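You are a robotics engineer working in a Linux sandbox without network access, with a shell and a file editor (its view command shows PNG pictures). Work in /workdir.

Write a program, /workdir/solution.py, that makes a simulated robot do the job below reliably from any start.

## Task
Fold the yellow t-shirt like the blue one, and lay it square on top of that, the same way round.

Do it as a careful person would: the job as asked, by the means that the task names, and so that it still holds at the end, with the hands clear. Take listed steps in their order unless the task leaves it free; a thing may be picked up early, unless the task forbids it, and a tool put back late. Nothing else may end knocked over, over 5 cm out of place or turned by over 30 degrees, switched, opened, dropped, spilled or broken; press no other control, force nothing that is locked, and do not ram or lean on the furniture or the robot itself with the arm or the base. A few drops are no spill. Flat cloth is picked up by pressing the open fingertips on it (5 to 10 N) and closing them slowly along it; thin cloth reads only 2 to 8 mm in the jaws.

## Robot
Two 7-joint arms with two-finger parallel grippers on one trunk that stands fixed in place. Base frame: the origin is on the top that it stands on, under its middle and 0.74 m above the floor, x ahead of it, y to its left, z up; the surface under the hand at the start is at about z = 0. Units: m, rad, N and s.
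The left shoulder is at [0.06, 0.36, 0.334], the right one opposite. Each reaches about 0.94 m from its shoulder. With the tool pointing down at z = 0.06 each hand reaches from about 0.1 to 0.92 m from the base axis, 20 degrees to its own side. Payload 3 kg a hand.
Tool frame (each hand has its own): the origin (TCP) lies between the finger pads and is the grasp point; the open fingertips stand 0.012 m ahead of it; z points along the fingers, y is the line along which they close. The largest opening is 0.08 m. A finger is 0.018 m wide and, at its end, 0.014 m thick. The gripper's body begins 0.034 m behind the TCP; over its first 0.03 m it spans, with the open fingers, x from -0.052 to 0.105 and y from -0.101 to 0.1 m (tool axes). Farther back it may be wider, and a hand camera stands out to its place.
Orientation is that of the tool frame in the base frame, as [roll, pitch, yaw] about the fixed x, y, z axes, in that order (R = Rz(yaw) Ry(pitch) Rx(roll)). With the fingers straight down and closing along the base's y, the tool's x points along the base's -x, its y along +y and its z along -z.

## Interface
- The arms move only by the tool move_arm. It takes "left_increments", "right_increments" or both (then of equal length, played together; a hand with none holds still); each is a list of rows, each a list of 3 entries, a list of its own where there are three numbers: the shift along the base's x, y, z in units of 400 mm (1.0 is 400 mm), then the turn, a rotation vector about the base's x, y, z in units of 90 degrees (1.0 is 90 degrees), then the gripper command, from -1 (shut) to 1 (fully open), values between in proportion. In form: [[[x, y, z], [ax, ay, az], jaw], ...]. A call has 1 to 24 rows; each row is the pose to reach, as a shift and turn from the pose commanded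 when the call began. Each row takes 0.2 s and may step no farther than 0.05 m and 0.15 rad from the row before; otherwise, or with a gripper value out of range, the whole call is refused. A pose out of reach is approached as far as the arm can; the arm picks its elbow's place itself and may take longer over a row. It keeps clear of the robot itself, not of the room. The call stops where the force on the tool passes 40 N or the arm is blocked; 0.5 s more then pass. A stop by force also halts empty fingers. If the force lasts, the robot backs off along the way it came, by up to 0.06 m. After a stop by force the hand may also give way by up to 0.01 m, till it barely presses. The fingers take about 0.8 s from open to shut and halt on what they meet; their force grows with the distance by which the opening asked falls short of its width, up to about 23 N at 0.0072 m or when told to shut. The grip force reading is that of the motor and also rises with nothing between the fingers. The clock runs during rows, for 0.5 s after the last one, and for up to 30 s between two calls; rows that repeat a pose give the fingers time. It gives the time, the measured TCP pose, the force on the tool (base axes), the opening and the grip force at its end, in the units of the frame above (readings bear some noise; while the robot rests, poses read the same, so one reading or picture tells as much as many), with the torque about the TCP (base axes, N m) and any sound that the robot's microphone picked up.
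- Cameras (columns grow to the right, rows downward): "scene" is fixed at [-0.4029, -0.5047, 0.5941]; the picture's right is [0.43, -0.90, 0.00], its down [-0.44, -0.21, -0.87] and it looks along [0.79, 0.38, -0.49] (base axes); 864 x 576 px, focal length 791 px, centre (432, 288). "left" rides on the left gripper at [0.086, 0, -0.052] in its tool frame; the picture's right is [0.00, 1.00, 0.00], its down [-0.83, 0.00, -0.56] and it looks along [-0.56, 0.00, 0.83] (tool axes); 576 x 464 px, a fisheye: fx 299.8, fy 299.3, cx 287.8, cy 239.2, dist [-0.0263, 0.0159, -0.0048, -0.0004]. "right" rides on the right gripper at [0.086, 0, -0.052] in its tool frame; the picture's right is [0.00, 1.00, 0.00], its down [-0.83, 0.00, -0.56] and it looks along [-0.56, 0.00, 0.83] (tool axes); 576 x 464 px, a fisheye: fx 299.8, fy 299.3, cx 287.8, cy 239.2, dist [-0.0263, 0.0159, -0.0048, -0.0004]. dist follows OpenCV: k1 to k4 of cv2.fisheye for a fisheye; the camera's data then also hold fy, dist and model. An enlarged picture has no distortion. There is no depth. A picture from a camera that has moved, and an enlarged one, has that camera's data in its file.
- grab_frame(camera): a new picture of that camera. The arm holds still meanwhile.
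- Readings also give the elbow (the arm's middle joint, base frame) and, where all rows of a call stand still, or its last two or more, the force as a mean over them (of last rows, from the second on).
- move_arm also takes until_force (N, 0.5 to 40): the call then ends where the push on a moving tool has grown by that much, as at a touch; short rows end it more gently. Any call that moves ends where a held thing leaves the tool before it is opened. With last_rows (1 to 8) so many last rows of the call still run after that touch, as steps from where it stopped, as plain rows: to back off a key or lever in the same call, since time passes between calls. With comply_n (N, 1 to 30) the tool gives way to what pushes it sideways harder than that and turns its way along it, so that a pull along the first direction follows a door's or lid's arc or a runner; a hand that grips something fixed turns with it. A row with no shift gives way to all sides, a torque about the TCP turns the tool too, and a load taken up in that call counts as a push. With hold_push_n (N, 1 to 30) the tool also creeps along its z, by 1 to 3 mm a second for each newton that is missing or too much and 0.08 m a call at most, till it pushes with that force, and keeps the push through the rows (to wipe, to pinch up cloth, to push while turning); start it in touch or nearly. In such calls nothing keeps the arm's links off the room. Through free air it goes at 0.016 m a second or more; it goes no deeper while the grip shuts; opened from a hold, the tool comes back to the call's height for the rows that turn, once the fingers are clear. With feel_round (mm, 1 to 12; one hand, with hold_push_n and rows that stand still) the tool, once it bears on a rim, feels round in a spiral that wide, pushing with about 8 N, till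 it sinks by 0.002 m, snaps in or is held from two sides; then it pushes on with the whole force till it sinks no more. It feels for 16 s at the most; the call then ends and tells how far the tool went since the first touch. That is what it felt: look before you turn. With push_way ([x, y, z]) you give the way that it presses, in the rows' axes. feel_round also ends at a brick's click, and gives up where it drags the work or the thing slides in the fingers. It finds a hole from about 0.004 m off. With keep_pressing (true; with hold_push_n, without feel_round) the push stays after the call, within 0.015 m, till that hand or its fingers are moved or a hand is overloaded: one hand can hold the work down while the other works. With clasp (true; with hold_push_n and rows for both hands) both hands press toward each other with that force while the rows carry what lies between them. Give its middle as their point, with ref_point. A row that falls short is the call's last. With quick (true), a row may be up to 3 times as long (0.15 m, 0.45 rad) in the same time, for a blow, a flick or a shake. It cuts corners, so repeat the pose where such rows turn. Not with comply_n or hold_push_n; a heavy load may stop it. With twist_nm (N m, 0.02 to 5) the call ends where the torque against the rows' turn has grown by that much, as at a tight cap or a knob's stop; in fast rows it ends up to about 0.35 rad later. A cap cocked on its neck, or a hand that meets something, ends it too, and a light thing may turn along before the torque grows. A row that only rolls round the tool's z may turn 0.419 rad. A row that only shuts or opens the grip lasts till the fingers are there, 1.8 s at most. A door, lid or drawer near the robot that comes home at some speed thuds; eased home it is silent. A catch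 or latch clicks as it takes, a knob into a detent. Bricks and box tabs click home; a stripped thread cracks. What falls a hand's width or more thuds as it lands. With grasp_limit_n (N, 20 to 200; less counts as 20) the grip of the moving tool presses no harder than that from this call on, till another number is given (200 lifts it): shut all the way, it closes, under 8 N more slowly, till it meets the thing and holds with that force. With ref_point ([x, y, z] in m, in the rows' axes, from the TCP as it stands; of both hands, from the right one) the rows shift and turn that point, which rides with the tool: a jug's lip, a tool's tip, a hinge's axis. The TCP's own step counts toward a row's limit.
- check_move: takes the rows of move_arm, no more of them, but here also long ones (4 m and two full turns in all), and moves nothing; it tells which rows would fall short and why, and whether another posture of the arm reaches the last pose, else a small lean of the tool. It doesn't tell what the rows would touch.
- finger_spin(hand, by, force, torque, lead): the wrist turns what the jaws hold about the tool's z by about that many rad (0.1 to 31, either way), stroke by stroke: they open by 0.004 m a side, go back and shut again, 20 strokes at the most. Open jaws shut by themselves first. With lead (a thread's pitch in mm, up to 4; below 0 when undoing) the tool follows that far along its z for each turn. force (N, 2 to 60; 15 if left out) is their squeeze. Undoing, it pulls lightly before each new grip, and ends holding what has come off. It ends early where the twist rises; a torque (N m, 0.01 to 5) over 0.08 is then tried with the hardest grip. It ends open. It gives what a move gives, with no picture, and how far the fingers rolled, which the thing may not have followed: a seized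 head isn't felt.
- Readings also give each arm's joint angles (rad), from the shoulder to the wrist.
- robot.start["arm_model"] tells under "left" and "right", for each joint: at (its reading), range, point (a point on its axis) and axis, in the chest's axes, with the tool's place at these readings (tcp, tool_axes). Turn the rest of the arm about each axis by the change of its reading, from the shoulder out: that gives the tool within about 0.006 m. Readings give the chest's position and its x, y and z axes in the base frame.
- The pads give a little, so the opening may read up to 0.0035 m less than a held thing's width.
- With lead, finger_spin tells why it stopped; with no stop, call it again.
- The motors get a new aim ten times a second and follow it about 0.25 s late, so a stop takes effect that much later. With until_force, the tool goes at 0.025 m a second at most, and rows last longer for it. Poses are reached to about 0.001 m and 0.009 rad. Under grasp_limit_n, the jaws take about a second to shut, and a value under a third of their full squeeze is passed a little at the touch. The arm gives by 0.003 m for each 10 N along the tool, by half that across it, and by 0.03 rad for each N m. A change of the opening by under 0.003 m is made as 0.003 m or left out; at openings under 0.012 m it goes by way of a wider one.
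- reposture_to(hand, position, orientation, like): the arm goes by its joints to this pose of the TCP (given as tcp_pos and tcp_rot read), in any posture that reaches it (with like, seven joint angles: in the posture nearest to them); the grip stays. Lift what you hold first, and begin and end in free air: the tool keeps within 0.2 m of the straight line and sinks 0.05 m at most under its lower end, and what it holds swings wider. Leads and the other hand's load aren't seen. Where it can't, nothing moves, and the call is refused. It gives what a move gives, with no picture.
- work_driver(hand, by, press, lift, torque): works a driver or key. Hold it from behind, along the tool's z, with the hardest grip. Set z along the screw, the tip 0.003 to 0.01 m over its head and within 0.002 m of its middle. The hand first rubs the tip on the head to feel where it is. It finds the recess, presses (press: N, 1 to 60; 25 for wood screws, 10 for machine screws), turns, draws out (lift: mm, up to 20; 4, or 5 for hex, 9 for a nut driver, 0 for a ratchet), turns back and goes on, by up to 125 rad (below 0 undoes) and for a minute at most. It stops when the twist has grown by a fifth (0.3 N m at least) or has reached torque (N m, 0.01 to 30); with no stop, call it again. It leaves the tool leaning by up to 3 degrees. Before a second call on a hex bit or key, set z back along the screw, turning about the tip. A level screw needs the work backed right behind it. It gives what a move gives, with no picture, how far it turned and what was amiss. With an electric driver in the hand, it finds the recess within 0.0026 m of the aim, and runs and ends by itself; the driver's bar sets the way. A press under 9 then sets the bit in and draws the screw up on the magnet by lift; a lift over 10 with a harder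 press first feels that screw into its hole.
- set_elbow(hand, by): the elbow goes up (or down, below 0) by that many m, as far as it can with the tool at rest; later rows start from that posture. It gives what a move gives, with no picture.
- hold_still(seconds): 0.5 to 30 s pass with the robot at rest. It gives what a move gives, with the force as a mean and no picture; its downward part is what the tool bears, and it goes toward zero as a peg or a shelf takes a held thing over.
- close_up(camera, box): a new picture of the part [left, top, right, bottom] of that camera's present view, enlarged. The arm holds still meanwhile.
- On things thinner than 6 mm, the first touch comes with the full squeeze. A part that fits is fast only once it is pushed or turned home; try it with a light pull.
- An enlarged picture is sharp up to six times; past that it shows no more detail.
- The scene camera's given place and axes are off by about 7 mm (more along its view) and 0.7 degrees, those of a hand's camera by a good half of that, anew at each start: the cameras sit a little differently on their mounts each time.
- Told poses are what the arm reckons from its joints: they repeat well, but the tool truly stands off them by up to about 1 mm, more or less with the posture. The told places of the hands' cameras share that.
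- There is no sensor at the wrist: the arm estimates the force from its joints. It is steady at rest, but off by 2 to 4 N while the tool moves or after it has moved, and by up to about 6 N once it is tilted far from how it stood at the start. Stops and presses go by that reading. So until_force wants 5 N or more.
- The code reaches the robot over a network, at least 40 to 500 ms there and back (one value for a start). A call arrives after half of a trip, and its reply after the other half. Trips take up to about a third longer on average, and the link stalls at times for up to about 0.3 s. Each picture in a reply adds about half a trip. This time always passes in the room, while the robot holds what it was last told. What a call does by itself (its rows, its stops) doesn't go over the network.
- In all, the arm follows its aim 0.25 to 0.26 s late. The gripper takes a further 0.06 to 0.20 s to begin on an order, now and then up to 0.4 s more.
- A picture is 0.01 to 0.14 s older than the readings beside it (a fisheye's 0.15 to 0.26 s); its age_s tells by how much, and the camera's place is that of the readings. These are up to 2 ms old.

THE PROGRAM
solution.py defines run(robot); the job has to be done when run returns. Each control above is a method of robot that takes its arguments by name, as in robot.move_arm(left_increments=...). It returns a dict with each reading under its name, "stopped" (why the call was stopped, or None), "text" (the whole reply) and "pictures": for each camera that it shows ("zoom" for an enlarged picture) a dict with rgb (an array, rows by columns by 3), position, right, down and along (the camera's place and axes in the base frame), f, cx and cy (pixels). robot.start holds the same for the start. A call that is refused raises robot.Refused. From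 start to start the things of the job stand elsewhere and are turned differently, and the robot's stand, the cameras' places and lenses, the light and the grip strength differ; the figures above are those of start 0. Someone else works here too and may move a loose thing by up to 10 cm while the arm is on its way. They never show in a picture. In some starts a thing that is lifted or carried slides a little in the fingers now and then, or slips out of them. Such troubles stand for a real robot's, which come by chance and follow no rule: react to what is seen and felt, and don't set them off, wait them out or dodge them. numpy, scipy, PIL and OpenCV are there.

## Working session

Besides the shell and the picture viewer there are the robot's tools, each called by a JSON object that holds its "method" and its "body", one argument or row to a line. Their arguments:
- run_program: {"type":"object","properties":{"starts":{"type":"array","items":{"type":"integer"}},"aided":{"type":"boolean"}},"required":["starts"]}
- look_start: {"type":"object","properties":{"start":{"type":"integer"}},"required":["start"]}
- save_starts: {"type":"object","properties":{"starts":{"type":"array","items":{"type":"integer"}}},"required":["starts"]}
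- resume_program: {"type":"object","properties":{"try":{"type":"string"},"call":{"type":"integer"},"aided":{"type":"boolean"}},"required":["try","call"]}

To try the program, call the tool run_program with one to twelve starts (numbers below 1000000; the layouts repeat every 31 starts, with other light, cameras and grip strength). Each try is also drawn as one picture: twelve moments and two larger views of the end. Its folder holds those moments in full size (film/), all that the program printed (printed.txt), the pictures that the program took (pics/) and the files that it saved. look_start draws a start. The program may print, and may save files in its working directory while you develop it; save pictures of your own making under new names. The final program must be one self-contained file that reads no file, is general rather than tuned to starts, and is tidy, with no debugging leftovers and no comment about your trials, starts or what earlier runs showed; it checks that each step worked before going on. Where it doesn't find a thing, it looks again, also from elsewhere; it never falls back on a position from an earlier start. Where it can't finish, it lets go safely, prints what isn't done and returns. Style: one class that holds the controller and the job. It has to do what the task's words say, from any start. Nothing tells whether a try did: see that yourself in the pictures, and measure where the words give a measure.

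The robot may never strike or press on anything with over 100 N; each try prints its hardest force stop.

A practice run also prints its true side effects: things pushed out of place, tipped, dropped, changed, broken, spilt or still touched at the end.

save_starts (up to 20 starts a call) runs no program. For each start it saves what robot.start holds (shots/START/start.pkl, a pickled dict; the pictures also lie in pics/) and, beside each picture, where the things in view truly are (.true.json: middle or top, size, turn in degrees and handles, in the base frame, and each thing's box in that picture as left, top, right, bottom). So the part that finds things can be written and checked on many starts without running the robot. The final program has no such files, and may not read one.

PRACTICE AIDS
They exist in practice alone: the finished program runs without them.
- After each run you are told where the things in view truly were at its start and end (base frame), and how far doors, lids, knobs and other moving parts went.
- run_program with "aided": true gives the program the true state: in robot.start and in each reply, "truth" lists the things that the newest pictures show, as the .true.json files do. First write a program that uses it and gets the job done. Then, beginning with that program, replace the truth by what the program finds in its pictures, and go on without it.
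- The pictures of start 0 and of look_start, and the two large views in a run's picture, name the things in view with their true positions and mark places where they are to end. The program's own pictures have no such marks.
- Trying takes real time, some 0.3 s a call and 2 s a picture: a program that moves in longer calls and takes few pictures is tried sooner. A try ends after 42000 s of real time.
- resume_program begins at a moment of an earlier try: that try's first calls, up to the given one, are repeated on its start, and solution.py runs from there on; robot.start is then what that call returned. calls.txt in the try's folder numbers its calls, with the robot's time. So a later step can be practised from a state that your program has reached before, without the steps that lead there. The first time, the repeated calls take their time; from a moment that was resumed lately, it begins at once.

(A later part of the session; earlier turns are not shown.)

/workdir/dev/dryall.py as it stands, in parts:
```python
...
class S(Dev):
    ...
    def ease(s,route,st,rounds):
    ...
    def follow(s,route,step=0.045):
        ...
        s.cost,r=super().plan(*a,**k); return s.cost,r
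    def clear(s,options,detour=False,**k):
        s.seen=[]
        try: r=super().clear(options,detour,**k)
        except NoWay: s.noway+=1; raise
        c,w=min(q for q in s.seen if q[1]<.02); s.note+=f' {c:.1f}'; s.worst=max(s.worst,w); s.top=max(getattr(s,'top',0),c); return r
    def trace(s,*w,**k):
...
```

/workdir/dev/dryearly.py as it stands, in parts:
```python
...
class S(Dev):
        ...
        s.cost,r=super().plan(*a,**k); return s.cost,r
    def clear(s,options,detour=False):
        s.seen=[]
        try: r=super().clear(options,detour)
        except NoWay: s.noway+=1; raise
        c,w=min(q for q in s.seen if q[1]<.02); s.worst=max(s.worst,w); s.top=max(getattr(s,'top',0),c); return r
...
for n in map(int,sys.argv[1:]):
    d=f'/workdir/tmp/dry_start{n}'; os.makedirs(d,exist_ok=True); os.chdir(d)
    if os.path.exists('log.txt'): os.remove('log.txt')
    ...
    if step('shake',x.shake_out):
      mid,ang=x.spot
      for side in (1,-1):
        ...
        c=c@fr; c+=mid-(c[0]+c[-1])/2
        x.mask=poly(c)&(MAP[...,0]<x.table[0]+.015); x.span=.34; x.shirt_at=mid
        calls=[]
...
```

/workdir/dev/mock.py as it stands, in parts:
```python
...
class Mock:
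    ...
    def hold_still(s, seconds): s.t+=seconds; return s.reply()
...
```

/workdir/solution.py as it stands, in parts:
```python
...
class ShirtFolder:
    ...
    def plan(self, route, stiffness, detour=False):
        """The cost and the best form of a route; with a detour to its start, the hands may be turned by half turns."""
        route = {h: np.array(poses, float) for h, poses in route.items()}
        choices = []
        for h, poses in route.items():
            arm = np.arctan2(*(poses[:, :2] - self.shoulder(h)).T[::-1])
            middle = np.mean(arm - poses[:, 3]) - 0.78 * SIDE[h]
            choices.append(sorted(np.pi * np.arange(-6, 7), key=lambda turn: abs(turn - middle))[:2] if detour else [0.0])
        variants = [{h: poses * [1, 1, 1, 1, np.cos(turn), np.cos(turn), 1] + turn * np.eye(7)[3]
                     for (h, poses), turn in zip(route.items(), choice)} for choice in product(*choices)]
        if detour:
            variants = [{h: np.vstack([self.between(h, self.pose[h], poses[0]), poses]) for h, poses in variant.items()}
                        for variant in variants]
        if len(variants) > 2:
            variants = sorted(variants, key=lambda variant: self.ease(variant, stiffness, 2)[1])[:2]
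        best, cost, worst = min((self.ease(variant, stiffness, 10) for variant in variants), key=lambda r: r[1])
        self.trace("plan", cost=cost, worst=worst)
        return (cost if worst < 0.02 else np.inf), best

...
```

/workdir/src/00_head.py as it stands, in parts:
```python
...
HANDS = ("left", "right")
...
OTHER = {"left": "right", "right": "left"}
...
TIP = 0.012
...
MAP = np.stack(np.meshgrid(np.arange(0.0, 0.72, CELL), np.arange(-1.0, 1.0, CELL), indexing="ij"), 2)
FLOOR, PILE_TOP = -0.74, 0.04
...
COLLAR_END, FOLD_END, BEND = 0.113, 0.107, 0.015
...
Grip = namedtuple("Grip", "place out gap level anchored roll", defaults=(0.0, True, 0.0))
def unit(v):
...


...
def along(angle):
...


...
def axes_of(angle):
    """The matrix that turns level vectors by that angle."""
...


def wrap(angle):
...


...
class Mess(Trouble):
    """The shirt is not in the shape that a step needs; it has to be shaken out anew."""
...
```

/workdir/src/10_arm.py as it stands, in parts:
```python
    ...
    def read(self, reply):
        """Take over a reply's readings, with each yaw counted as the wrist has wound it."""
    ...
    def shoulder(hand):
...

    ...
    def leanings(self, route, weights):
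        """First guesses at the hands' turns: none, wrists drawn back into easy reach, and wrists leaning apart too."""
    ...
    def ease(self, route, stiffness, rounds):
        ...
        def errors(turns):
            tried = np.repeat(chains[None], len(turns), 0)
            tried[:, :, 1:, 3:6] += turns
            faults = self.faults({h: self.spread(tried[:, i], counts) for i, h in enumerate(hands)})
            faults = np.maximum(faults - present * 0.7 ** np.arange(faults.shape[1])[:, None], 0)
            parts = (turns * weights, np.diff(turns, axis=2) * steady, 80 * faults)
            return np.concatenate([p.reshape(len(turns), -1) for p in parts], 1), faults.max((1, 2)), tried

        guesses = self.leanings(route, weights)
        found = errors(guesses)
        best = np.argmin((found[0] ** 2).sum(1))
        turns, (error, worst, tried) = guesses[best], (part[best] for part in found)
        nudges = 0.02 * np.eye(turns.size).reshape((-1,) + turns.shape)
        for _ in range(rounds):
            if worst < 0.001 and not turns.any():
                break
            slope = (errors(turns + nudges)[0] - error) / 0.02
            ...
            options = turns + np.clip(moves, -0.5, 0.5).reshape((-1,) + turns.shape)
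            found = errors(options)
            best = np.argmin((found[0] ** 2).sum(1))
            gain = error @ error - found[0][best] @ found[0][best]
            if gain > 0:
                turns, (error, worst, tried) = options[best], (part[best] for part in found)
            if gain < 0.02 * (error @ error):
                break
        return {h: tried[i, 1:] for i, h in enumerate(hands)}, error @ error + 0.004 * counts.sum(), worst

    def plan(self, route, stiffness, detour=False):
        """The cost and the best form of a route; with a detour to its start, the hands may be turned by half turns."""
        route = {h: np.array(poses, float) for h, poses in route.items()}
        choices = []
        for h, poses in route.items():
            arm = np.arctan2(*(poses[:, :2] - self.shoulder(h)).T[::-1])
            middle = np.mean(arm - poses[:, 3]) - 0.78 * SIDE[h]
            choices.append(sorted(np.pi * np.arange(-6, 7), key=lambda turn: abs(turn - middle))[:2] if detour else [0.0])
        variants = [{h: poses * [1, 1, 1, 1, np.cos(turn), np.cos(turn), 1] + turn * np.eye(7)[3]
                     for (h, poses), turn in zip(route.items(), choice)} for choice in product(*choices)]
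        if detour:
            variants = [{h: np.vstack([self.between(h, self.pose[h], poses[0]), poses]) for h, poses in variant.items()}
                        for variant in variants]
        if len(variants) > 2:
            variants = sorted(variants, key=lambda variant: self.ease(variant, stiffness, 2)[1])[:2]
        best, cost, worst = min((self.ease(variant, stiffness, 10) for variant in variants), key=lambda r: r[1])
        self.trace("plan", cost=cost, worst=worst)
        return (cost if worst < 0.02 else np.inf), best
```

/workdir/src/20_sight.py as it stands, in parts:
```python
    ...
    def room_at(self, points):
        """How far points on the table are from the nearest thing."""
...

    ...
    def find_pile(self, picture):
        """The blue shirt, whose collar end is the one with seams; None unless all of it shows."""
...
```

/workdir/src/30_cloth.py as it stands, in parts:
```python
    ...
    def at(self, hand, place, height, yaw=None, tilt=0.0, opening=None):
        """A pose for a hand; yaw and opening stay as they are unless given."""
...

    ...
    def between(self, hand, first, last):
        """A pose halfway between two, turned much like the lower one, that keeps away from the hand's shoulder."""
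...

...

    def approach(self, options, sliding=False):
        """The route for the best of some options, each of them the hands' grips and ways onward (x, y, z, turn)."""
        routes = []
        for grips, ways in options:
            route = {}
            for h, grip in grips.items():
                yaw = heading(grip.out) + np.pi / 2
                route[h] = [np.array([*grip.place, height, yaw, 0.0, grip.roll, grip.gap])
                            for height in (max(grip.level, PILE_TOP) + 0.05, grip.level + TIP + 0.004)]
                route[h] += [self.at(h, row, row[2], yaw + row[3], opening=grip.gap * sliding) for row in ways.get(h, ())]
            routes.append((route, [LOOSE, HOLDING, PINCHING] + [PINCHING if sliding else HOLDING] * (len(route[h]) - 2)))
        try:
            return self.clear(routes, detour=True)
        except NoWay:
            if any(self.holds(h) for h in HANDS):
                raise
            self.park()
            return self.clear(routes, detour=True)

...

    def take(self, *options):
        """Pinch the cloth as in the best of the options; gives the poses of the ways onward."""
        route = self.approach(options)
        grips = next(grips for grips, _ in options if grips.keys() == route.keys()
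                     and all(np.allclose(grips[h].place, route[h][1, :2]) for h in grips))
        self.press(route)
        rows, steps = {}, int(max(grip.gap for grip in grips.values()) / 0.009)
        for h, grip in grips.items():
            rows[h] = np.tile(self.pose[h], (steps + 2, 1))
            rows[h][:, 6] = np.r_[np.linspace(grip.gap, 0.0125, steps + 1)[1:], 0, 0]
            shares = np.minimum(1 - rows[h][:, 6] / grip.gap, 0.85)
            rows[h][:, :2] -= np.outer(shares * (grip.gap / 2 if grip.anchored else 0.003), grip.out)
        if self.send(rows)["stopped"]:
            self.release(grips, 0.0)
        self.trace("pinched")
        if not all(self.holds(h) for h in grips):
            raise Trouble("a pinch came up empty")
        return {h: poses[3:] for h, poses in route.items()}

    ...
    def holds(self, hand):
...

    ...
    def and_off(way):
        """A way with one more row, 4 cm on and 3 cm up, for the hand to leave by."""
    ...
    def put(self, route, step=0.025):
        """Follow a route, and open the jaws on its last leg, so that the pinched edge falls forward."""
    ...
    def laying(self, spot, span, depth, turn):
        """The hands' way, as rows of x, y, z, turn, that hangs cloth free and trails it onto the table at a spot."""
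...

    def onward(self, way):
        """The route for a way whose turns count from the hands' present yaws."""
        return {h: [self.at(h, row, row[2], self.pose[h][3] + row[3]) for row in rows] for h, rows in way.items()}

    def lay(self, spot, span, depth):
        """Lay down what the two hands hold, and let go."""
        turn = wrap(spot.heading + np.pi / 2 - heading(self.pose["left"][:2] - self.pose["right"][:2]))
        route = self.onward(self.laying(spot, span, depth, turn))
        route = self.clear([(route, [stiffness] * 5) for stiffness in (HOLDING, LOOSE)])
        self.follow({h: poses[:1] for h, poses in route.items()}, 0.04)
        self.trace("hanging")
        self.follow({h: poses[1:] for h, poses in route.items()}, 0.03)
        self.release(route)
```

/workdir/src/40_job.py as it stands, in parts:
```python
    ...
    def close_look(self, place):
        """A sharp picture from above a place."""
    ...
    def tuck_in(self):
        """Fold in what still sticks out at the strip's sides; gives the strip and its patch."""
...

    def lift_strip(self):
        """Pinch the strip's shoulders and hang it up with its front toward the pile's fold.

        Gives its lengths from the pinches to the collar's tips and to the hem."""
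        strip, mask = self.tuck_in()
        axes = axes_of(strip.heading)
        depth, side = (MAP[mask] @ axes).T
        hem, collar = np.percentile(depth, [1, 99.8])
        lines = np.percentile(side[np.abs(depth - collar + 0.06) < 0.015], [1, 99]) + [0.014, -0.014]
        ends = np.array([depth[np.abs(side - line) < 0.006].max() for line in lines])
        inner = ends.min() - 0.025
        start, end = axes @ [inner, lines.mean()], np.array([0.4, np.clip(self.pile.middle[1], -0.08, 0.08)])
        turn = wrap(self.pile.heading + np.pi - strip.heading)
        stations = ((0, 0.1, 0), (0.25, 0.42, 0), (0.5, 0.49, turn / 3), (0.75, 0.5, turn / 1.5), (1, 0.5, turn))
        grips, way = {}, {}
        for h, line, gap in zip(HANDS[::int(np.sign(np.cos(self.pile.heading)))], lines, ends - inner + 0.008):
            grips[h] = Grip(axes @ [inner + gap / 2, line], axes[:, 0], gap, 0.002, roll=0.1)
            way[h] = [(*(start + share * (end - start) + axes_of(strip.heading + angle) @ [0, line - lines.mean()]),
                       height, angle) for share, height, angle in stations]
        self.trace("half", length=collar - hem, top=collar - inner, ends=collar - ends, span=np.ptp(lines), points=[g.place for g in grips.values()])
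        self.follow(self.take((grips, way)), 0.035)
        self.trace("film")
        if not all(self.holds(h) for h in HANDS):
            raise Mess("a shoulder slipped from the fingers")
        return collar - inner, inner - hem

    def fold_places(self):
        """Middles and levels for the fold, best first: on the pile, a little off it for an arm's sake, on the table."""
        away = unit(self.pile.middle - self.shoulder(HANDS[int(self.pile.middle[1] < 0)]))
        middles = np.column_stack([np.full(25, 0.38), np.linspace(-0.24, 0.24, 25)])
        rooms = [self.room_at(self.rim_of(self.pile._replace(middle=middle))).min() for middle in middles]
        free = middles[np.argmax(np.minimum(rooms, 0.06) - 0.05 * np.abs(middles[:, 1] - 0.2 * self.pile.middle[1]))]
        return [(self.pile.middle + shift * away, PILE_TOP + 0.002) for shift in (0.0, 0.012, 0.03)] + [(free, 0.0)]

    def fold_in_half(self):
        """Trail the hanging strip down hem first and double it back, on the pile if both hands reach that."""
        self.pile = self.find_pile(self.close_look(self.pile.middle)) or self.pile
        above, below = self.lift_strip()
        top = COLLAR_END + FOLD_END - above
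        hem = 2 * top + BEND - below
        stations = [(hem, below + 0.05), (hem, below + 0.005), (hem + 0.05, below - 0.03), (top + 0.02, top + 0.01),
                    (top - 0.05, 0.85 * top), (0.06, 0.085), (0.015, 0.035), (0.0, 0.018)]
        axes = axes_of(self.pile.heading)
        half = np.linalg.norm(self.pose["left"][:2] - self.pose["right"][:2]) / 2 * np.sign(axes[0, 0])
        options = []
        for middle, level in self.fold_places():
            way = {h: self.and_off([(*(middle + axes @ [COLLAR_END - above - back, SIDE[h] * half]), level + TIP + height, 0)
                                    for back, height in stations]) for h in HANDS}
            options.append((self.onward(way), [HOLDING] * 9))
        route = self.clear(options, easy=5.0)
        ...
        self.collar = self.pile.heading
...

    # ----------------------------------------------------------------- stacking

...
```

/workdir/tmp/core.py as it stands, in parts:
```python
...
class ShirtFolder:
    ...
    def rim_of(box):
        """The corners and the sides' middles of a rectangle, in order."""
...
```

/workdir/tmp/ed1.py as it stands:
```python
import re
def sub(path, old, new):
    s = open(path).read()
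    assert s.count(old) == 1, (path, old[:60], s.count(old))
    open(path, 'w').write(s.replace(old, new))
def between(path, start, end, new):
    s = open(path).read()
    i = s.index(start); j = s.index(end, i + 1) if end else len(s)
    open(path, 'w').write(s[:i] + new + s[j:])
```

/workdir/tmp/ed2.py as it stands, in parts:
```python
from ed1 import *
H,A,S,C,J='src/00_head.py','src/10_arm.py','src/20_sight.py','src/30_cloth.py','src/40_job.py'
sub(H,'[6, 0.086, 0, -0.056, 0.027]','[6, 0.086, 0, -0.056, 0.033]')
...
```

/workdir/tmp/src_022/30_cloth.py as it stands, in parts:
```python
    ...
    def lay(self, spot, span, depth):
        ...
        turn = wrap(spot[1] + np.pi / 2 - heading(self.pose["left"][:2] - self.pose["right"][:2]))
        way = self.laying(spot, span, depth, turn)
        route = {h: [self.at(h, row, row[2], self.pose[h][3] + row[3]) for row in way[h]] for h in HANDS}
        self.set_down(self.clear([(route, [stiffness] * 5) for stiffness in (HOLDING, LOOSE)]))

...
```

```bash
cd /workdir; cat > tmp/ed3.py <<'EOF'
from ed1 import *
H,A,S,C,J='src/00_head.py','src/10_arm.py','src/20_sight.py','src/30_cloth.py','src/40_job.py'
between(A,'        guesses = self.leanings(route, weights)','        return {h: tried[i, 1:]','''        def best_of(options):
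            found = errors(options)
            best = np.argmin((found[0] ** 2).sum(1))
            return options[best], *(part[best] for part in found)

        turns, error, worst, tried = best_of(self.leanings(route, weights))
        nudges = 0.02 * np.eye(turns.size).reshape((-1,) + turns.shape)
        stuck = False
        for _ in range(rounds):
            if worst < 0.001 and not turns.any() or stuck and worst < 0.008:
                break
            if stuck:
                knots = self.chance.normal(0, 0.35, (120, len(hands), 4, 3)) * self.chance.random((120, len(hands), 1, 1))
                moves = ndimage.zoom(knots, (1, 1, turns.shape[1] / 4, 1), order=1) * (weights < 20)
            else:
                slope = (errors(turns + nudges)[0] - error) / 0.02
                moves = np.array([np.linalg.solve(slope @ slope.T + damping * np.eye(turns.size), -slope @ error)
                                  for damping in (0.01, 0.3, 2, 10, 60, 400)])
            before = error @ error
            moves = np.clip(moves, -0.5, 0.5).reshape((-1,) + turns.shape)
            turns, error, worst, tried = best_of(np.concatenate([turns[None], turns + moves]))
            stuck = error @ error > 0.98 * before or error @ error > 0.9 * before and worst > 0.02 and not stuck
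''')
sub(A,'self.ease(variant, stiffness, 10)','self.ease(variant, stiffness, 14)')
sub(C,'def approach(self, options, sliding=False):','def approach(self, options, sliding=False, easy=1.2):')
s=open(C).read().replace('self.clear(routes, detour=True)','self.clear(routes, True, easy)'); open(C,'w').write(s)
sub(C,'def take(self, *options):','def take(self, *options, easy=1.2):')
sub(C,'route = self.approach(options)\n','route = self.approach(options, easy=easy)\n')
between(C,'    def onward','    def lay(','')
sub(C,'''        route = self.onward(self.laying(spot, span, depth, turn))
''','''        way = self.laying(spot, span, depth, turn)
        route = {h: [self.at(h, row, row[2], self.pose[h][3] + row[3]) for row in way[h]] for h in HANDS}
''')
between(J,'    def lift_strip','    def fold_places','')
between(J,'    def fold_in_half','    # ----------------------------------------------------------------- stacking','''    def doubling(self, start, collar, half, above, below, middle, level):
        """A hand's way that lifts the strip by a shoulder, turns its front to the fold's side, trails it down hem
        first and doubles it back.

        The hand is half to the left of start, above from the collar's tips and below from the hem."""
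        turn = wrap(self.pile.heading + np.pi - collar)
        free = np.array([0.4, np.clip(middle[1], -0.08, 0.08)])
        way = [(*(start + share * (free - start) + half * along(collar + np.pi / 2 + part * turn)), height, part * turn)
               for share, height, part in ((0, 0.1, 0), (0.25, 0.42, 0), (0.65, 0.49, 0.5), (1, 0.5, 0.9))]
        top = COLLAR_END + FOLD_END - above
        hem = 2 * top + BEND - below
        stations = [(hem, below + 0.05), (hem, below + 0.005), (hem + 0.05, below - 0.03), (top + 0.02, top + 0.01),
                    (top - 0.05, 0.85 * top), (0.06, 0.085), (0.015, 0.035), (0.0, 0.018)]
        return self.and_off(way + [(*(middle + axes_of(self.pile.heading) @ [COLLAR_END - above - back, -half]),
                                    level + TIP + height, turn) for back, height in stations])

    def fold_in_half(self):
        """Pinch the strip's shoulders and lay it down doubled, on the pile if both hands reach that."""
        self.pile = self.find_pile(self.close_look(self.pile.middle)) or self.pile
        strip, mask = self.tuck_in()
        axes = axes_of(strip.heading)
        depth, side = (MAP[mask] @ axes).T
        hem, collar = np.percentile(depth, [1, 99.8])
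        lines = np.percentile(side[np.abs(depth - collar + 0.06) < 0.015], [1, 99]) + [0.014, -0.014]
        ends = np.array([depth[np.abs(side - line) < 0.006].max() for line in lines])
        inner = ends.min() - 0.025
        hands = HANDS[::int(np.sign(np.cos(self.pile.heading)))]
        grips = {h: Grip(axes @ [inner + gap / 2, line], axes[:, 0], gap, 0.002, roll=0.1)
                 for h, line, gap in zip(hands, lines, ends - inner + 0.008)}
        ways = [{h: self.doubling(axes @ [inner, lines.mean()], strip.heading, half, collar - inner, inner - hem, *place)
                 for h, half in zip(hands, lines - lines.mean())} for place in self.fold_places()]
        self.trace("half", length=collar - hem, top=collar - inner, ends=collar - ends, span=np.ptp(lines), points=[g.place for g in grips.values()])
        route = self.take(*((grips, way) for way in ways), easy=8.0)
        self.collar = self.pile.heading
        self.shirt_at = np.mean([route[h][-2, :2] for h in HANDS], 0) - (COLLAR_END - collar + inner) * along(self.collar)
        self.trace("folding", off=self.shirt_at - self.pile.middle, pile=np.hstack(self.pile), end=np.array([route[h][-2, 3:6] for h in HANDS]).ravel())
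        self.follow({h: poses[:4] for h, poses in route.items()}, 0.035)
        self.trace("film")
        self.follow({h: poses[4:5] for h, poses in route.items()}, 0.025)
        self.robot.hold_still(seconds=0.5)
        self.trace("film")
        if not all(self.holds(h) for h in HANDS):
            raise Mess("a shoulder slipped from the fingers")
        self.follow({h: poses[5:8] for h, poses in route.items()}, 0.022)
        self.trace("film")
        self.put({h: poses[8:] for h, poses in route.items()}, 0.022)

''')
D='/workdir/dev/dryall.py'
sub(D,"def clear(s,options,detour=False,**k):","def clear(s,options,*a,**k):")
sub(D,"super().clear(options,detour,**k)","super().clear(options,*a,**k)")
EOF
PYTHONPATH=tmp python tmp/ed3.py; dev/build.sh dev/e12.py
cat > dev/dryall.sh <<'EOF'
#!/bin/sh
# dryall.sh script STARTS...
cd /workdir; export OMP_NUM_THREADS=1 OPENBLAS_NUM_THREADS=1; s=$1; shift
echo ${@:-$(seq 0 30)} | tr ' ' '\n' | xargs -P 2 -n 1 python dev/$s.py 2>&1 | sort -n | grep -v '^ \?[0-9]*$'
EOF
ONLY=side,half dev/dryall.sh dryall
```

```text
 0 | half 0.2 0.0 4.6 off 0.505 end [-1.5, -0.3, 0.0, 1.6, -0.3, 0.0] c [115.4, 181.1, 407.6, 4.6] cost 4.6 worst 7 tilt 0.47 noway 0 28s
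 1 | half 0.1 0.0 13.8 off 0.000 end [-1.2, 0.2, -0.6, -1.4, 0.6, 0.1] c [13.8] cost 13.8 worst 7 tilt 0.72 noway 0 5s
 2 | half 0.1 0.0 6.2 off 0.331 end [-2.1, -0.4, 0.0, 1.1, -0.4, 0.1] c [17.6, 17.3, 16.5, 6.2] cost 6.2 worst 4 tilt 0.93 noway 0 32s
 3 | half 0.1 0.0 9.1 off 0.000 end [-1.6, -0.2, -0.4, -1.6, 0.4, -0.1] c [9.1] cost 9.1 worst 3 tilt 0.66 noway 0 6s
 4 | half 0.1 0.0 15.4 off 0.000 end [-4.2, -0.4, 0.5, 1.9, -0.4, -0.0] c [15.4] cost 15.4 worst 19 tilt 0.68 noway 0 7s
 5 | half 0.1 0.0 12.5 off 0.000 end [-4.5, -0.4, 0.5, 1.4, -0.2, 0.0] c [12.5] cost 12.5 worst 7 tilt 0.65 noway 0 7s
 6 | half 0.1 0.0 20.5 off 0.000 end [-4.1, 0.5, -0.1, -1.1, 0.8, -0.2] c [20.5] cost 20.5 worst 6 tilt 0.89 noway 0 5s
 7 | half 0.1 0.0 10.4 off 0.000 end [-1.5, 0.1, -0.6, -1.4, 0.4, -0.1] c [10.4] cost 10.4 worst 7 tilt 0.66 noway 0 4s
 8 | half 0.1 0.0 12.7 off 0.000 end [-1.3, 0.3, -0.5, -1.3, 0.7, 0.1] c [12.7] cost 12.7 worst 7 tilt 0.70 noway 0 6s
 9 | half 0.1 0.0 10.4 off 0.000 end [-4.2, -0.4, 0.3, 1.7, -0.3, 0.0] c [10.4] cost 10.4 worst 4 tilt 0.51 noway 0 6s
10 | half 0.1 0.0 8.2 off 0.522 end [-1.5, -0.3, 0.0, 1.6, -0.3, 0.0] c [768.9, 827.1, 1019.0, 8.2] cost 8.2 worst 12 tilt 0.50 noway 0 31s
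11 | half 0.1 0.0 12.9 off 0.000 end [-2.1, -0.5, 0.3, 1.0, -0.3, 0.1] c [12.9] cost 12.9 worst 8 tilt 0.55 noway 0 7s
12 | half 0.1 0.0 12.6 off 0.000 end [-1.1, -0.6, -0.1, 2.1, -0.2, 0.0] c [12.6] cost 12.6 worst 8 tilt 0.56 noway 0 7s
13 | half 0.1 0.0 6.2 off 0.000 end [-1.7, -0.3, 0.0, 1.5, -0.2, 0.2] c [6.2] cost 6.2 worst 6 tilt 0.39 noway 0 4s
14 | half 0.1 0.0 7.4 off 0.000 end [-1.4, -0.3, -0.0, -1.4, 0.3, -0.2] c [7.4] cost 7.4 worst 9 tilt 0.45 noway 0 5s
15 | half 0.1 0.0 13.3 off 0.000 end [-4.7, -0.3, 0.5, 1.2, -0.3, 0.0] c [13.3] cost 13.3 worst 5 tilt 0.59 noway 0 5s
16 | half 0.1 0.0 13.9 off 0.000 end [-1.6, -0.4, -0.5, -1.5, 0.6, -0.3] c [13.9] cost 13.9 worst 4 tilt 0.65 noway 0 6s
17 | half 0.1 0.0 12.7 off 0.000 end [-1.6, -0.5, -0.5, 1.8, -0.1, -0.0] c [12.7] cost 12.7 worst 19 tilt 0.83 noway 0 8s
18 | half 0.1 0.0 11.2 off 0.000 end [-1.3, -0.3, -0.6, -1.4, 0.4, -0.1] c [11.2] cost 11.2 worst 6 tilt 0.66 noway 0 6s
19 | half 0.1 0.0 17.4 off 0.000 end [-1.2, -0.3, 0.0, 2.0, -0.2, 0.2] c [17.4] cost 17.4 worst 13 tilt 0.76 noway 0 7s
20 | half 0.1 0.0 20.7 off 0.000 end [-1.4, -0.8, -0.1, -1.3, 0.3, -0.0] c [20.7] cost 20.7 worst 11 tilt 0.91 noway 0 7s
21 | half 0.1 0.0 23.5 off 0.000 end [-1.4, 0.7, -0.5, -1.4, 1.0, -0.3] c [23.5] cost 23.5 worst 5 tilt 1.03 noway 0 7s
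22 | half 0.1 0.0 12.7 off 0.000 end [-1.4, 0.1, -0.7, 1.6, -0.2, 0.1] c [12.7] cost 12.7 worst 10 tilt 0.74 noway 0 8s
23 | half 0.1 0.0 17.6 off 0.000 end [-2.0, -0.2, -0.6, 1.1, -0.2, 0.1] c [17.6] cost 17.6 worst 18 tilt 0.58 noway 0 8s
24 | half 0.1 0.0 10.9 off 0.000 end [-1.0, 0.5, -0.4, 2.1, -0.3, -0.1] c [10.9] cost 10.9 worst 19 tilt 0.81 noway 0 6s
25 | half 0.2 0.0 14.7 off 0.000 end [-1.8, -0.3, -0.7, 0.9, -0.1, 0.3] c [14.7] cost 14.7 worst 9 tilt 0.75 noway 0 8s
26 | half 0.1 0.0 3.9 off 0.000 end [-1.3, -0.3, -0.0, 1.9, -0.2, 0.1] c [3.9] cost 3.9 worst 2 tilt 0.35 noway 0 5s
27 | half 0.1 0.0 16.0 off 0.000 end [-1.3, 0.3, -0.7, -1.9, 0.4, -0.6] c [16.0] cost 16.0 worst 7 tilt 0.67 noway 0 8s
28 | half 0.1 0.0 17.8 off 0.449 end [1.3, 0.2, -0.0, 1.4, -0.4, 0.1] c [25.6, 48.3, 105.7, 17.8] cost 17.8 worst 10 tilt 0.85 noway 0 32s
29 | half 0.1 0.0 25.8 off 0.000 end [-4.9, -0.4, 0.6, 1.0, 0.2, 0.2] c [25.8] cost 25.8 worst 19 tilt 0.62 noway 0 8s
30 | half 0.1 0.0 12.4 off 0.000 end [-1.4, -0.2, -0.5, -1.4, 0.5, -0.1] c [12.4] cost 12.4 worst 10 tilt 0.69 noway 0 7s
```

```bash
cd /workdir; cp solution.py tmp/sol_keep.py; python - <<'EOF'
s=open('/workdir/solution.py').read()
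s=s.replace("""        if len(variants) > 2:
            variants = sorted(variants, key=lambda variant: self.ease(variant, stiffness, 2)[1])[:2]
        best, cost, worst = min((self.ease(variant, stiffness, 14) for variant in variants), key=lambda r: r[1])
""","""        rs = [self.ease(variant, stiffness, 20) for variant in variants]
        if len(variants[0].get('left',()))>15: self.note += ' '+' '.join(f"({v['left'][-1,3]:.1f},{v['right'][-1,3]:.1f}):{r[1]:.0f}/{r[2]*1e3:.0f}" for v,r in zip(variants,rs))
        best, cost, worst = min(rs, key=lambda r: r[1])
""").replace('easy=8.0','easy=1e9')
open('/workdir/solution.py','w').write(s)
EOF
ONLY=side,half dev/dryall.sh dryall 1 2 3 4 6 8 9 11 12 16 17 19 20 21 23 24 25 27 28 29 | sed 's/ off .*//'; cp tmp/sol_keep.py solution.py
```

```text
 1 | half 0.1 0.0 (-1.4,1.7):53/55 (-4.6,1.7):14/10 (-1.4,-1.4):14/7 (-4.6,-1.4):124/40 13.8
 2 | half 0.1 0.0 (-2.1,1.0):18/29 (1.0,1.0):42/10 (-2.1,4.2):43/12 (1.0,4.2):174/43 (-2.1,1.0):18/27 (1.0,1.0):46/11 (-2.1,4.2):39/9 (1.0,4.2):230/57 (-2.1,1.0):16/27 (1.0,1.0):43/12 (-2.1,4.2):40/11 (1.0,4.2):75/13 (-2.1,1.0):6/4 (-5.2,1.0):9/6 (-2.1,-2.1):11/3 (-5.2,-2.1):24/4 6.2
 3 | half 0.1 0.0 (-1.6,1.5):6/4 (-4.8,1.5):14/7 (-1.6,-1.6):9/3 (-4.8,-1.6):222/52 6.1
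 4 | half 0.1 0.0 (-1.2,2.0):17/25 (-4.3,2.0):15/19 (-1.2,-1.2):15/9 (-4.3,-1.2):26/16 15.3
 6 | half 0.1 0.0 (-1.0,2.2):30/30 (-1.0,-1.0):9/5 (-4.1,2.2):10/8 (-4.1,-1.0):20/6 9.2
 8 | half 0.1 0.0 (-1.3,1.8):64/36 (-4.5,1.8):17/16 (-1.3,-1.3):13/7 (-4.5,-1.3):130/42 12.7
 9 | half 0.1 0.0 (-1.4,1.7):15/29 (-4.6,1.7):10/4 (-1.4,-1.4):12/9 (-4.6,-1.4):24/6 10.4
11 | half 0.1 0.0 (-2.1,1.0):13/9 (-2.1,4.2):13/6 (1.0,1.0):16/13 (1.0,4.2):24/8 12.5
12 | half 0.1 0.0 (-1.0,2.1):13/8 (-1.0,-1.0):82/42 (-4.2,2.1):70/16 (-4.2,-1.0):132/40 12.6
16 | half 0.1 0.0 (-1.6,1.6):18/31 (-4.7,1.6):20/5 (-1.6,-1.6):14/4 (-4.7,-1.6):32/4 13.9
17 | half 0.1 0.0 (-1.4,1.8):13/19 (-4.5,1.8):15/5 (-1.4,-1.4):15/11 (-4.5,-1.4):24/9 12.7
19 | half 0.1 0.0 (-1.1,2.0):17/13 (-1.1,-1.1):19/12 (-4.3,2.0):22/17 (-4.3,-1.1):28/13 17.4
20 | half 0.1 0.0 (-1.3,-1.3):21/11 (-1.3,1.9):20/22 (-4.4,-1.3):22/6 (-4.4,1.9):12/5 12.1
21 | half 0.1 0.0 (-1.6,1.5):39/29 (-4.8,1.5):37/26 (-1.6,-1.6):24/5 (-4.8,-1.6):1029/191 23.5
23 | half 0.1 0.0 (-2.0,1.1):17/18 (-5.2,1.1):23/12 (-2.0,4.3):54/17 (-5.2,4.3):1094/93 17.3
24 | half 0.1 0.0 (-1.0,2.1):11/19 (-4.2,2.1):11/11 (-1.0,-1.0):12/5 (-4.2,-1.0):21/10 10.7
25 | half 0.2 0.0 (-2.1,1.0):25/17 (-5.2,1.0):68/35 (-2.1,4.2):63/17 (-5.2,4.2):185/31 25.1
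27 | half 0.1 0.0 (-1.6,1.5):132/77 (-4.8,1.5):60/27 (-1.6,-1.6):37/18 (-4.8,-1.6):44/11 37.2
28 | half 0.1 0.0 (-1.8,1.3):26/29 (-1.8,-1.8):60/30 (1.3,1.3):48/37 (1.3,-1.8):167/101 (-1.8,1.3):62/37 (-1.8,-1.8):71/47 (1.3,1.3):48/48 (1.3,-1.8):216/101 (-1.8,1.3):169/53 (-1.8,-1.8):361/117 (1.3,1.3):154/53 (1.3,-1.8):160/62 (-1.8,1.3):10/19 (-1.8,4.5):11/4 (1.3,1.3):18/10 (1.3,4.5):27/24 9.9
29 | half 0.1 0.0 (-2.1,1.0):9/7 (-5.3,1.0):26/19 (-2.1,4.2):55/25 (-5.3,4.2):84/22 8.7
```

```bash
cd /workdir; for n in 1 2 4 8 9 16 17 21 24 27 6 20; do echo "== $n"; sed -n '/ half /,$p' tmp/dry_start$n/log.txt | grep faults | head -1 | cut -c14-520; done
```

```text
== 1
  faults [(1, 'l.lag', 0.009), (2, 'l.wrist', 0.007), (2, 'arms', 0.035), (3, 'arms', 0.021), (4, 'l.lag', 0.011), (7, 'l.wall', 0.071), (8, 'l.wall', 0.094), (9, 'l.wall', 0.084), (14, 'arms', 0.015), (15, 'r.joint', 0.01), (15, 'r.mast', 0.021), (15, 'arms', 0.027)] {'right': [[0.41, -0.17, 0.3, 3.26, -0.12, -0.03], [0.18, 0.04, 0.1, 1.96, -0.29, -0.44]], 'left': [[0.34, 0.07, 0.3, 0.15, 0.09, -0.19], [0.15, 0.19, 0.1, -1.38, 0.57, -0.24]]}
== 2
  faults [(2, 'l.joint', 0.011), (2, 'r.table', 0.028), (2, 'arms', 0.009), (3, 'l.joint', 0.009), (3, 'r.table', 0.018), (3, 'arms', 0.007)] {'right': [[0.43, -0.21, 0.31, 2.6, 0.06, 0.47], [0.16, 0.29, 0.1, 1.34, -0.59, 0.49]], 'left': [[0.33, 0.06, 0.3, 0.02, 0.02, 0.06], [0.24, 0.43, 0.1, -2.14, -0.8, -0.42]]}
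== 4
  faults [(2, 'l.joint', 0.007), (2, 'r.table', 0.029), (2, 'arms', 0.02), (3, 'r.table', 0.019), (3, 'arms', 0.017), (10, 'l.wall', 0.008), (11, 'l.wall', 0.008), (14, 'l.table', 0.013), (15, 'l.table', 0.012)] {'right': [[0.42, -0.18, 0.3, 2.28, 0.46, 0.01], [0.22, 0.13, 0.1, 1.76, -0.33, -0.08]], 'left': [[0.33, 0.07, 0.3, 0.43, -0.01, -0.2], [0.16, 0.27, 0.1, -1.14, 0.68, -0.67]]}
== 8
  faults [(1, 'l.lag', 0.029), (1, 'l.mast', 0.019), (1, 'arms', 0.039), (2, 'l.wrist', 0.009), (2, 'l.mast', 0.033), (2, 'arms', 0.017), (3, 'l.wrist', 0.008), (3, 'l.mast', 0.027), (4, 'arms', 0.021), (5, 'arms', 0.029), (7, 'r.wall', 0.007), (8, 'r.wall', 0.026), (8, 'arms', 0.013), (9, 'r.wall', 0.018), (9, 'arms', 0.012), (10, 'l.wall', 0.007), (11, 'arms', 0.009), (12, 'arms', 0.015), (13, 'l.joint', 0.007), (13, 'arms', 0.03), (14, 'l.joint', 0.006), (14, 'arms', 0.03), (15, 'l.joint', 0.012), (
== 9
  faults [(2, 'l.joint', 0.013), (2, 'r.table', 0.028), (2, 'arms', 0.012), (3, 'l.joint', 0.01), (3, 'r.table', 0.018), (3, 'arms', 0.01)] {'right': [[0.43, -0.21, 0.31, 2.62, 0.1, 0.41], [0.25, 0.2, 0.1, 1.67, -0.35, 0.01]], 'left': [[0.33, 0.06, 0.3, 0.05, 0.05, -0.01], [0.23, 0.35, 0.1, -1.45, -0.15, -0.66]]}
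== 16
  faults [(2, 'l.joint', 0.011), (2, 'r.table', 0.031), (2, 'arms', 0.018), (3, 'l.joint', 0.01), (3, 'r.table', 0.02), (3, 'arms', 0.015), (10, 'l.wall', 0.007), (11, 'l.wall', 0.009), (12, 'l.wall', 0.011), (13, 'l.wall', 0.011), (14, 'l.wall', 0.009), (14, 'l.table', 0.006)] {'right': [[0.42, -0.18, 0.3, 2.7, 0.1, 0.17], [0.21, 0.25, 0.1, 1.6, -0.34, -0.01]], 'left': [[0.32, 0.06, 0.3, 0.1, 0.15, -0.18], [0.21, 0.4, 0.1, -1.59, -0.5, -0.78]]}
== 17
  faults [(2, 'l.joint', 0.01), (2, 'r.table', 0.025), (2, 'arms', 0.027), (3, 'l.joint', 0.006), (3, 'r.table', 0.015), (3, 'arms', 0.023), (14, 'l.wall', 0.022), (14, 'l.table', 0.012), (15, 'l.wall', 0.02), (15, 'l.table', 0.011)] {'right': [[0.42, -0.18, 0.3, 2.62, 0.01, -0.23], [0.22, 0.21, 0.1, 1.76, -0.13, -0.0]], 'left': [[0.33, 0.07, 0.3, -0.5, 0.24, -0.04], [0.19, 0.36, 0.1, -1.59, -0.47, -0.8]]}
== 21
  faults [(1, 'arms', 0.014), (2, 'arms', 0.021), (3, 'l.wrist', 0.007), (3, 'arms', 0.037), (4, 'l.lag', 0.019), (13, 'r.mast', 0.043), (13, 'arms', 0.006), (14, 'l.table', 0.007), (14, 'r.mast', 0.04), (14, 'arms', 0.016), (15, 'l.self', 0.007), (15, 'r.mast', 0.021), (15, 'arms', 0.014)] {'right': [[0.42, -0.18, 0.3, 2.3, 0.33, -0.02], [0.1, 0.08, 0.1, 1.71, -0.48, 0.47]], 'left': [[0.33, 0.07, 0.3, -0.34, 0.22, -0.51], [0.11, 0.24, 0.1, -1.31, 0.88, -1.01]]}
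== 24
  faults [(1, 'arms', 0.007), (2, 'l.joint', 0.011), (2, 'r.table', 0.024), (2, 'arms', 0.013), (3, 'l.joint', 0.008), (3, 'r.table', 0.014), (3, 'arms', 0.011), (9, 'l.wall', 0.006), (10, 'l.wall', 0.007), (12, 'arms', 0.011), (13, 'arms', 0.011), (14, 'arms', 0.012), (15, 'arms', 0.006)] {'right': [[0.42, -0.18, 0.3, 2.67, -0.04, -0.04], [0.25, 0.06, 0.1, 2.1, -0.34, -0.12]], 'left': [[0.33, 0.07, 0.3, -0.24, 0.24, -0.15], [0.17, 0.19, 0.1, -0.99, 0.57, -0.38]]}
== 27
  faults [(0, 'r.joint', 0.009), (1, 'r.joint', 0.01), (1, 'r.lag', 0.011), (1, 'arms', 0.011), (2, 'r.wrist', 0.011), (2, 'arms', 0.082), (3, 'l.wrist', 0.007), (3, 'arms', 0.074), (4, 'l.lag', 0.039), (4, 'arms', 0.012), (5, 'arms', 0.018), (7, 'l.wall', 0.016), (8, 'l.wall', 0.025), (8, 'arms', 0.012), (9, 'l.wall', 0.019), (9, 'arms', 0.02), (10, 'r.lag', 0.192), (10, 'r.mast', 0.018), (10, 'arms', 0.007), (11, 'r.lag', 0.039), (11, 'r.mast', 0.045), (11, 'arms', 0.011), (12, 'r.wall', 0.018), (12,
== 6
  faults [(1, 'l.joint', 0.015), (1, 'l.lag', 0.009), (1, 'arms', 0.011), (2, 'l.joint', 0.01), (4, 'l.lag', 0.01), (4, 'l.wall', 0.08), (5, 'l.wall', 0.068), (9, 'l.mast', 0.02), (10, 'l.mast', 0.072), (11, 'l.mast', 0.084), (12, 'l.mast', 0.071), (13, 'l.joint', 0.008), (13, 'l.mast', 0.026), (14, 'l.joint', 0.012), (15, 'l.joint', 0.01)] {'left': [[0.4, 0.15, 0.3, -0.08, 0.21, 0.19], [0.25, -0.02, 0.1, -0.95, -0.4, -0.01]], 'right': [[0.41, -0.12, 0.3, 2.55, 0.01, 0.19], [0.34, -0.15, 0.1, 2.14, -0.
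== 20
  faults [(6, 'arms', 0.007), (10, 'l.joint', 0.012), (10, 'arms', 0.012), (11, 'l.joint', 0.008), (11, 'arms', 0.01), (14, 'l.mast', 0.011), (14, 'l.table', 0.007), (14, 'arms', 0.008), (15, 'l.mast', 0.01)] {'left': [[0.32, -0.03, 0.3, -0.27, 0.27, -0.08], [0.34, -0.39, 0.1, -1.3, -0.81, -0.02]], 'right': [[0.44, -0.24, 0.3, 0.05, 0.19, 0.3], [0.39, -0.54, 0.1, -1.3, 0.2, 0.0]]}
```

```bash
cd /workdir; cat > tmp/ed3.py <<'EOF'
from ed1 import *
H,A,S,C,J='src/00_head.py','src/10_arm.py','src/20_sight.py','src/30_cloth.py','src/40_job.py'
between(A,'        if len(variants) > 2:','        self.trace("plan"','''        if len(variants) > 2:
            variants.sort(key=lambda variant: self.ease(variant, stiffness, 3)[1])
        eased = []
        for variant in variants:
            eased.append(self.ease(variant, stiffness, 18))
            best, cost, worst = min(eased, key=lambda found: found[1])
            if len(eased) > 1 and worst < 0.009:
                break
''')
sub(A,'error @ error + 0.004 * counts.sum(), worst','error @ error + 0.004 * counts.sum() + (worst / 0.006) ** 2, worst')
between(J,'    def fold_places','    def doubling','''    def fold_places(self):
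        """Middles and levels for the fold, best first: on the pile, a little off it for an arm's sake, on the table."""
        near = HANDS[int(self.pile.middle[1] < 0)]
        away = unit(self.pile.middle - self.shoulder(near))
        middles = np.column_stack([np.full(25, 0.38), np.linspace(-0.24, 0.24, 25)])
        rooms = [self.room_at(self.rim_of(self.pile._replace(middle=middle))).min() for middle in middles]
        free = middles[np.argmax(np.minimum(rooms, 0.06) - 0.05 * np.abs(middles[:, 1] - 0.2 * self.pile.middle[1]))]
        shifts = (0.0, 0.025) if np.linalg.norm(self.pile.middle - self.shoulder(OTHER[near])) < 0.94 else ()
        return [(self.pile.middle + shift * away, PILE_TOP + 0.002) for shift in shifts] + [(free, 0.0)]

''')
EOF
PYTHONPATH=tmp python tmp/ed3.py; dev/build.sh dev/e12.py; ONLY=side,half dev/dryall.sh dryall
```

```text
 0 | half 0.2 0.0 5.9 off 0.505 end [-1.5, -0.3, 0.0, 1.6, -0.3, 0.0] c [5.9] cost 5.9 worst 7 tilt 0.47 noway 0 5s
 1 | half 0.1 0.0 15.0 off 0.000 end [-1.2, 0.2, -0.6, -1.4, 0.6, 0.1] c [15.0] cost 15.0 worst 7 tilt 0.72 noway 0 7s
 2 | half 0.1 0.0 9.8 off 0.331 end [-5.0, 0.3, 0.1, 1.1, -0.3, 0.0] c [40.7, 35.4, 9.8] cost 9.8 worst 6 tilt 0.65 noway 0 44s
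 3 | half 0.1 0.0 9.4 off 0.000 end [-1.6, -0.2, -0.4, -1.6, 0.4, -0.1] c [9.4] cost 9.4 worst 3 tilt 0.66 noway 0 7s
 4 | half 0.1 0.0 17.4 off 0.000 end [-0.9, 0.5, -0.7, -1.1, 0.8, 0.1] c [17.4] cost 17.4 worst 9 tilt 0.80 noway 0 9s
 5 | half 0.1 0.0 14.0 off 0.000 end [-4.5, -0.4, 0.5, 1.4, -0.2, 0.0] c [14.0] cost 14.0 worst 7 tilt 0.65 noway 0 5s
 6 | half 0.1 0.0 11.3 off 0.000 end [-4.1, 0.3, -0.0, 2.2, -0.2, 0.1] c [11.3] cost 11.3 worst 7 tilt 0.59 noway 0 5s
 7 | half 0.1 0.0 12.0 off 0.000 end [-1.5, 0.1, -0.6, -1.4, 0.4, -0.1] c [12.0] cost 12.0 worst 7 tilt 0.66 noway 0 5s
 8 | half 0.1 0.0 14.0 off 0.000 end [-1.3, 0.3, -0.5, -1.3, 0.7, 0.1] c [14.0] cost 14.0 worst 7 tilt 0.70 noway 0 7s
 9 | half 0.1 0.0 10.8 off 0.000 end [-4.2, -0.4, 0.3, 1.7, -0.3, 0.0] c [10.8] cost 10.8 worst 4 tilt 0.51 noway 0 7s
10 | half 0.1 0.0 7.6 off 0.522 end [-1.5, -0.4, 0.0, 4.7, 0.3, 0.0] c [7.6] cost 7.6 worst 3 tilt 0.59 noway 0 7s
11 | half 0.1 0.0 13.5 off 0.000 end [-2.1, -0.4, 0.2, 3.9, -0.3, -0.3] c [13.5] cost 13.5 worst 6 tilt 0.71 noway 0 7s
12 | half 0.1 0.0 10.5 off 0.000 end [-0.9, -0.4, -0.1, 2.1, -0.2, -0.1] c [10.5] cost 10.5 worst 9 tilt 0.45 noway 0 10s
13 | half 0.1 0.0 7.3 off 0.000 end [-1.7, -0.3, 0.0, 1.5, -0.2, 0.2] c [7.3] cost 7.3 worst 6 tilt 0.39 noway 0 5s
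14 | half 0.1 0.0 9.5 off 0.000 end [-4.5, 0.3, -0.1, 1.7, -0.3, 0.2] c [9.5] cost 9.5 worst 7 tilt 0.51 noway 0 6s
15 | half 0.1 0.0 14.0 off 0.000 end [-4.7, -0.3, 0.5, 1.2, -0.3, 0.0] c [14.0] cost 14.0 worst 5 tilt 0.59 noway 0 7s
16 | half 0.1 0.0 14.3 off 0.000 end [-1.6, -0.4, -0.5, -1.5, 0.6, -0.3] c [14.3] cost 14.3 worst 4 tilt 0.65 noway 0 7s
17 | half 0.1 0.0 16.0 off 0.000 end [-4.0, -0.3, 0.6, 1.8, -0.3, -0.0] c [16.0] cost 16.0 worst 5 tilt 0.61 noway 0 10s
18 | half 0.1 0.0 12.2 off 0.000 end [-1.3, -0.3, -0.6, -1.4, 0.4, -0.1] c [12.2] cost 12.2 worst 6 tilt 0.66 noway 0 7s
19 | half 0.1 0.0 22.2 off 0.000 end [-1.2, -0.3, 0.0, 2.0, -0.2, 0.2] c [22.2] cost 22.2 worst 13 tilt 0.76 noway 0 15s
20 | half 0.1 0.0 12.7 off 0.000 end [-4.4, 0.3, 0.1, 1.9, -0.3, 0.0] c [12.7] cost 12.7 worst 5 tilt 0.52 noway 0 10s
21 | half 0.1 0.0 24.4 off 0.000 end [-1.4, 0.7, -0.5, -1.4, 1.0, -0.3] c [24.4] cost 24.4 worst 5 tilt 1.03 noway 0 8s
22 | half 0.1 0.0 23.9 off 0.000 end [-1.4, -0.0, -0.8, 1.7, -0.2, 0.3] c [23.9] cost 23.9 worst 16 tilt 0.78 noway 0 16s
23 | half 0.1 0.0 23.4 off 0.000 end [-1.7, -0.1, -0.6, 1.2, 0.0, -0.1] c [23.4] cost 23.4 worst 16 tilt 0.94 noway 0 18s
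24 | half 0.1 0.0 12.4 off 0.000 end [-0.9, 0.5, -0.5, -1.0, 0.8, 0.2] c [12.4] cost 12.4 worst 5 tilt 0.81 noway 0 7s
25 | half 0.3 0.0 17.6 off 0.000 end [-1.8, -0.1, -0.7, 1.0, 0.0, 0.1] c [17.6] cost 17.6 worst 8 tilt 0.88 noway 0 10s
26 | half 0.1 0.0 4.5 off 0.000 end [-1.3, -0.3, 0.0, 1.9, -0.2, 0.1] c [4.5] cost 4.5 worst 2 tilt 0.39 noway 0 7s
27 | half 0.1 0.0 17.3 off 0.000 end [-1.3, 0.3, -0.7, -1.9, 0.4, -0.6] c [17.3] cost 17.3 worst 7 tilt 0.67 noway 0 8s
28 | half 0.1 0.0 11.5 off 0.449 end [-1.8, -0.5, 0.0, 4.1, -0.0, 0.1] c [48.7, 179.2, 11.5] cost 11.5 worst 4 tilt 0.72 noway 0 52s
29 | half 0.1 0.0 10.9 off 0.025 end [-2.1, -0.1, -0.4, 1.1, -0.2, 0.2] c [39.5, 10.9] cost 10.9 worst 11 tilt 0.81 noway 0 38s
30 | half 0.1 0.0 12.8 off 0.000 end [-4.2, -0.4, 0.3, 1.8, -0.3, 0.0] c [12.8] cost 12.8 worst 6 tilt 0.59 noway 0 8s
```

```bash
cd /workdir; python - <<'EOF'
import sys; sys.path.insert(0,'/workdir/tmp')
from ed1 import *
D='/workdir/dev/dryearly.py'
sub(D,"def clear(s,options,detour=False):","def clear(s,options,*a,**k):")
sub(D,"super().clear(options,detour)","super().clear(options,*a,**k)")
sub(D,"mid,ang=x.spot","mid,ang,_=x.spot")
sub(D,"x.span=.34","x.span=.37")
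EOF
time dev/dryall.sh dryearly 3 5 9 24 13 12 0 6 19 25 29 2 10 11 20 26
```

```text
 0 | shake cost 0.8 worst 1 noway 0 2s | open1 cost 3.1 worst 3 noway 0 5s | open-1 cost 1.4 worst 1 noway 0 4s
 2 | shake cost 0.1 worst 1 noway 0 1s | open1 cost 1.0 worst 4 noway 0 4s | open-1 cost 3.0 worst 4 noway 0 2s FAIL (flip)
 3 | shake cost 0.3 worst 2 noway 0 2s | open1 cost 1.2 worst 5 noway 0 4s | open-1 cost 1.8 worst 6 noway 0 2s FAIL (flip)
 5 | shake cost 0.1 worst 1 noway 0 2s | open1 cost 1.0 worst 4 noway 0 4s | open-1 cost 3.1 worst 4 noway 0 2s FAIL (flip)
 6 | shake cost 0.5 worst 1 noway 0 2s | open1 cost 1.8 worst 5 noway 0 1s FAIL (flip) | open-1 cost 2.4 worst 5 noway 0 4s
 9 | shake cost 0.1 worst 1 noway 0 1s | open1 cost 1.0 worst 4 noway 0 4s | open-1 cost 3.0 worst 4 noway 0 2s FAIL (flip)
10 | shake cost 0.7 worst 2 noway 0 2s | open1 cost 2.4 worst 5 noway 0 4s | open-1 cost 1.4 worst 1 noway 0 4s
11 | shake cost 2.0 worst 4 noway 0 3s | open1 cost 2.1 worst 3 noway 0 4s | open-1 cost 2.2 worst 3 noway 0 4s
12 | shake cost 1.1 worst 2 noway 0 2s | open1 cost 2.1 worst 2 noway 0 4s | open-1 cost 1.2 worst 3 noway 0 4s
13 | shake cost 0.8 worst 3 noway 0 1s | open1 cost 1.1 worst 5 noway 0 2s FAIL (flip) | open-1 cost 2.0 worst 4 noway 0 4s
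19 | shake cost 0.8 worst 4 noway 0 2s | open1 cost 2.0 worst 4 noway 0 2s FAIL (flip) | open-1 cost 2.0 worst 3 noway 0 4s
20 | shake cost 0.9 worst 2 noway 0 2s | open1 cost 4.3 worst 10 noway 0 4s | open-1 cost 3.4 worst 5 noway 0 4s
24 | shake cost 0.1 worst 2 noway 0 1s | open1 cost 1.0 worst 4 noway 0 4s | open-1 cost 2.2 worst 7 noway 0 1s FAIL (flip)
25 | shake cost 0.1 worst 1 noway 0 2s | open1 cost 1.0 worst 3 noway 0 5s | open-1 cost 6.6 worst 8 noway 0 2s FAIL (flip)
26 | shake cost 6.5 worst 6 noway 0 2s | open1 cost 1.6 worst 3 noway 0 4s | open-1 cost 2.7 worst 6 noway 0 4s
29 | shake cost 0.3 worst 2 noway 0 2s | open1 cost 0.9 worst 4 noway 0 4s | open-1 cost 1.7 worst 5 noway 0 2s FAIL (flip)
real	1m11.186s
user	2m12.088s
sys	0m1.784s
```

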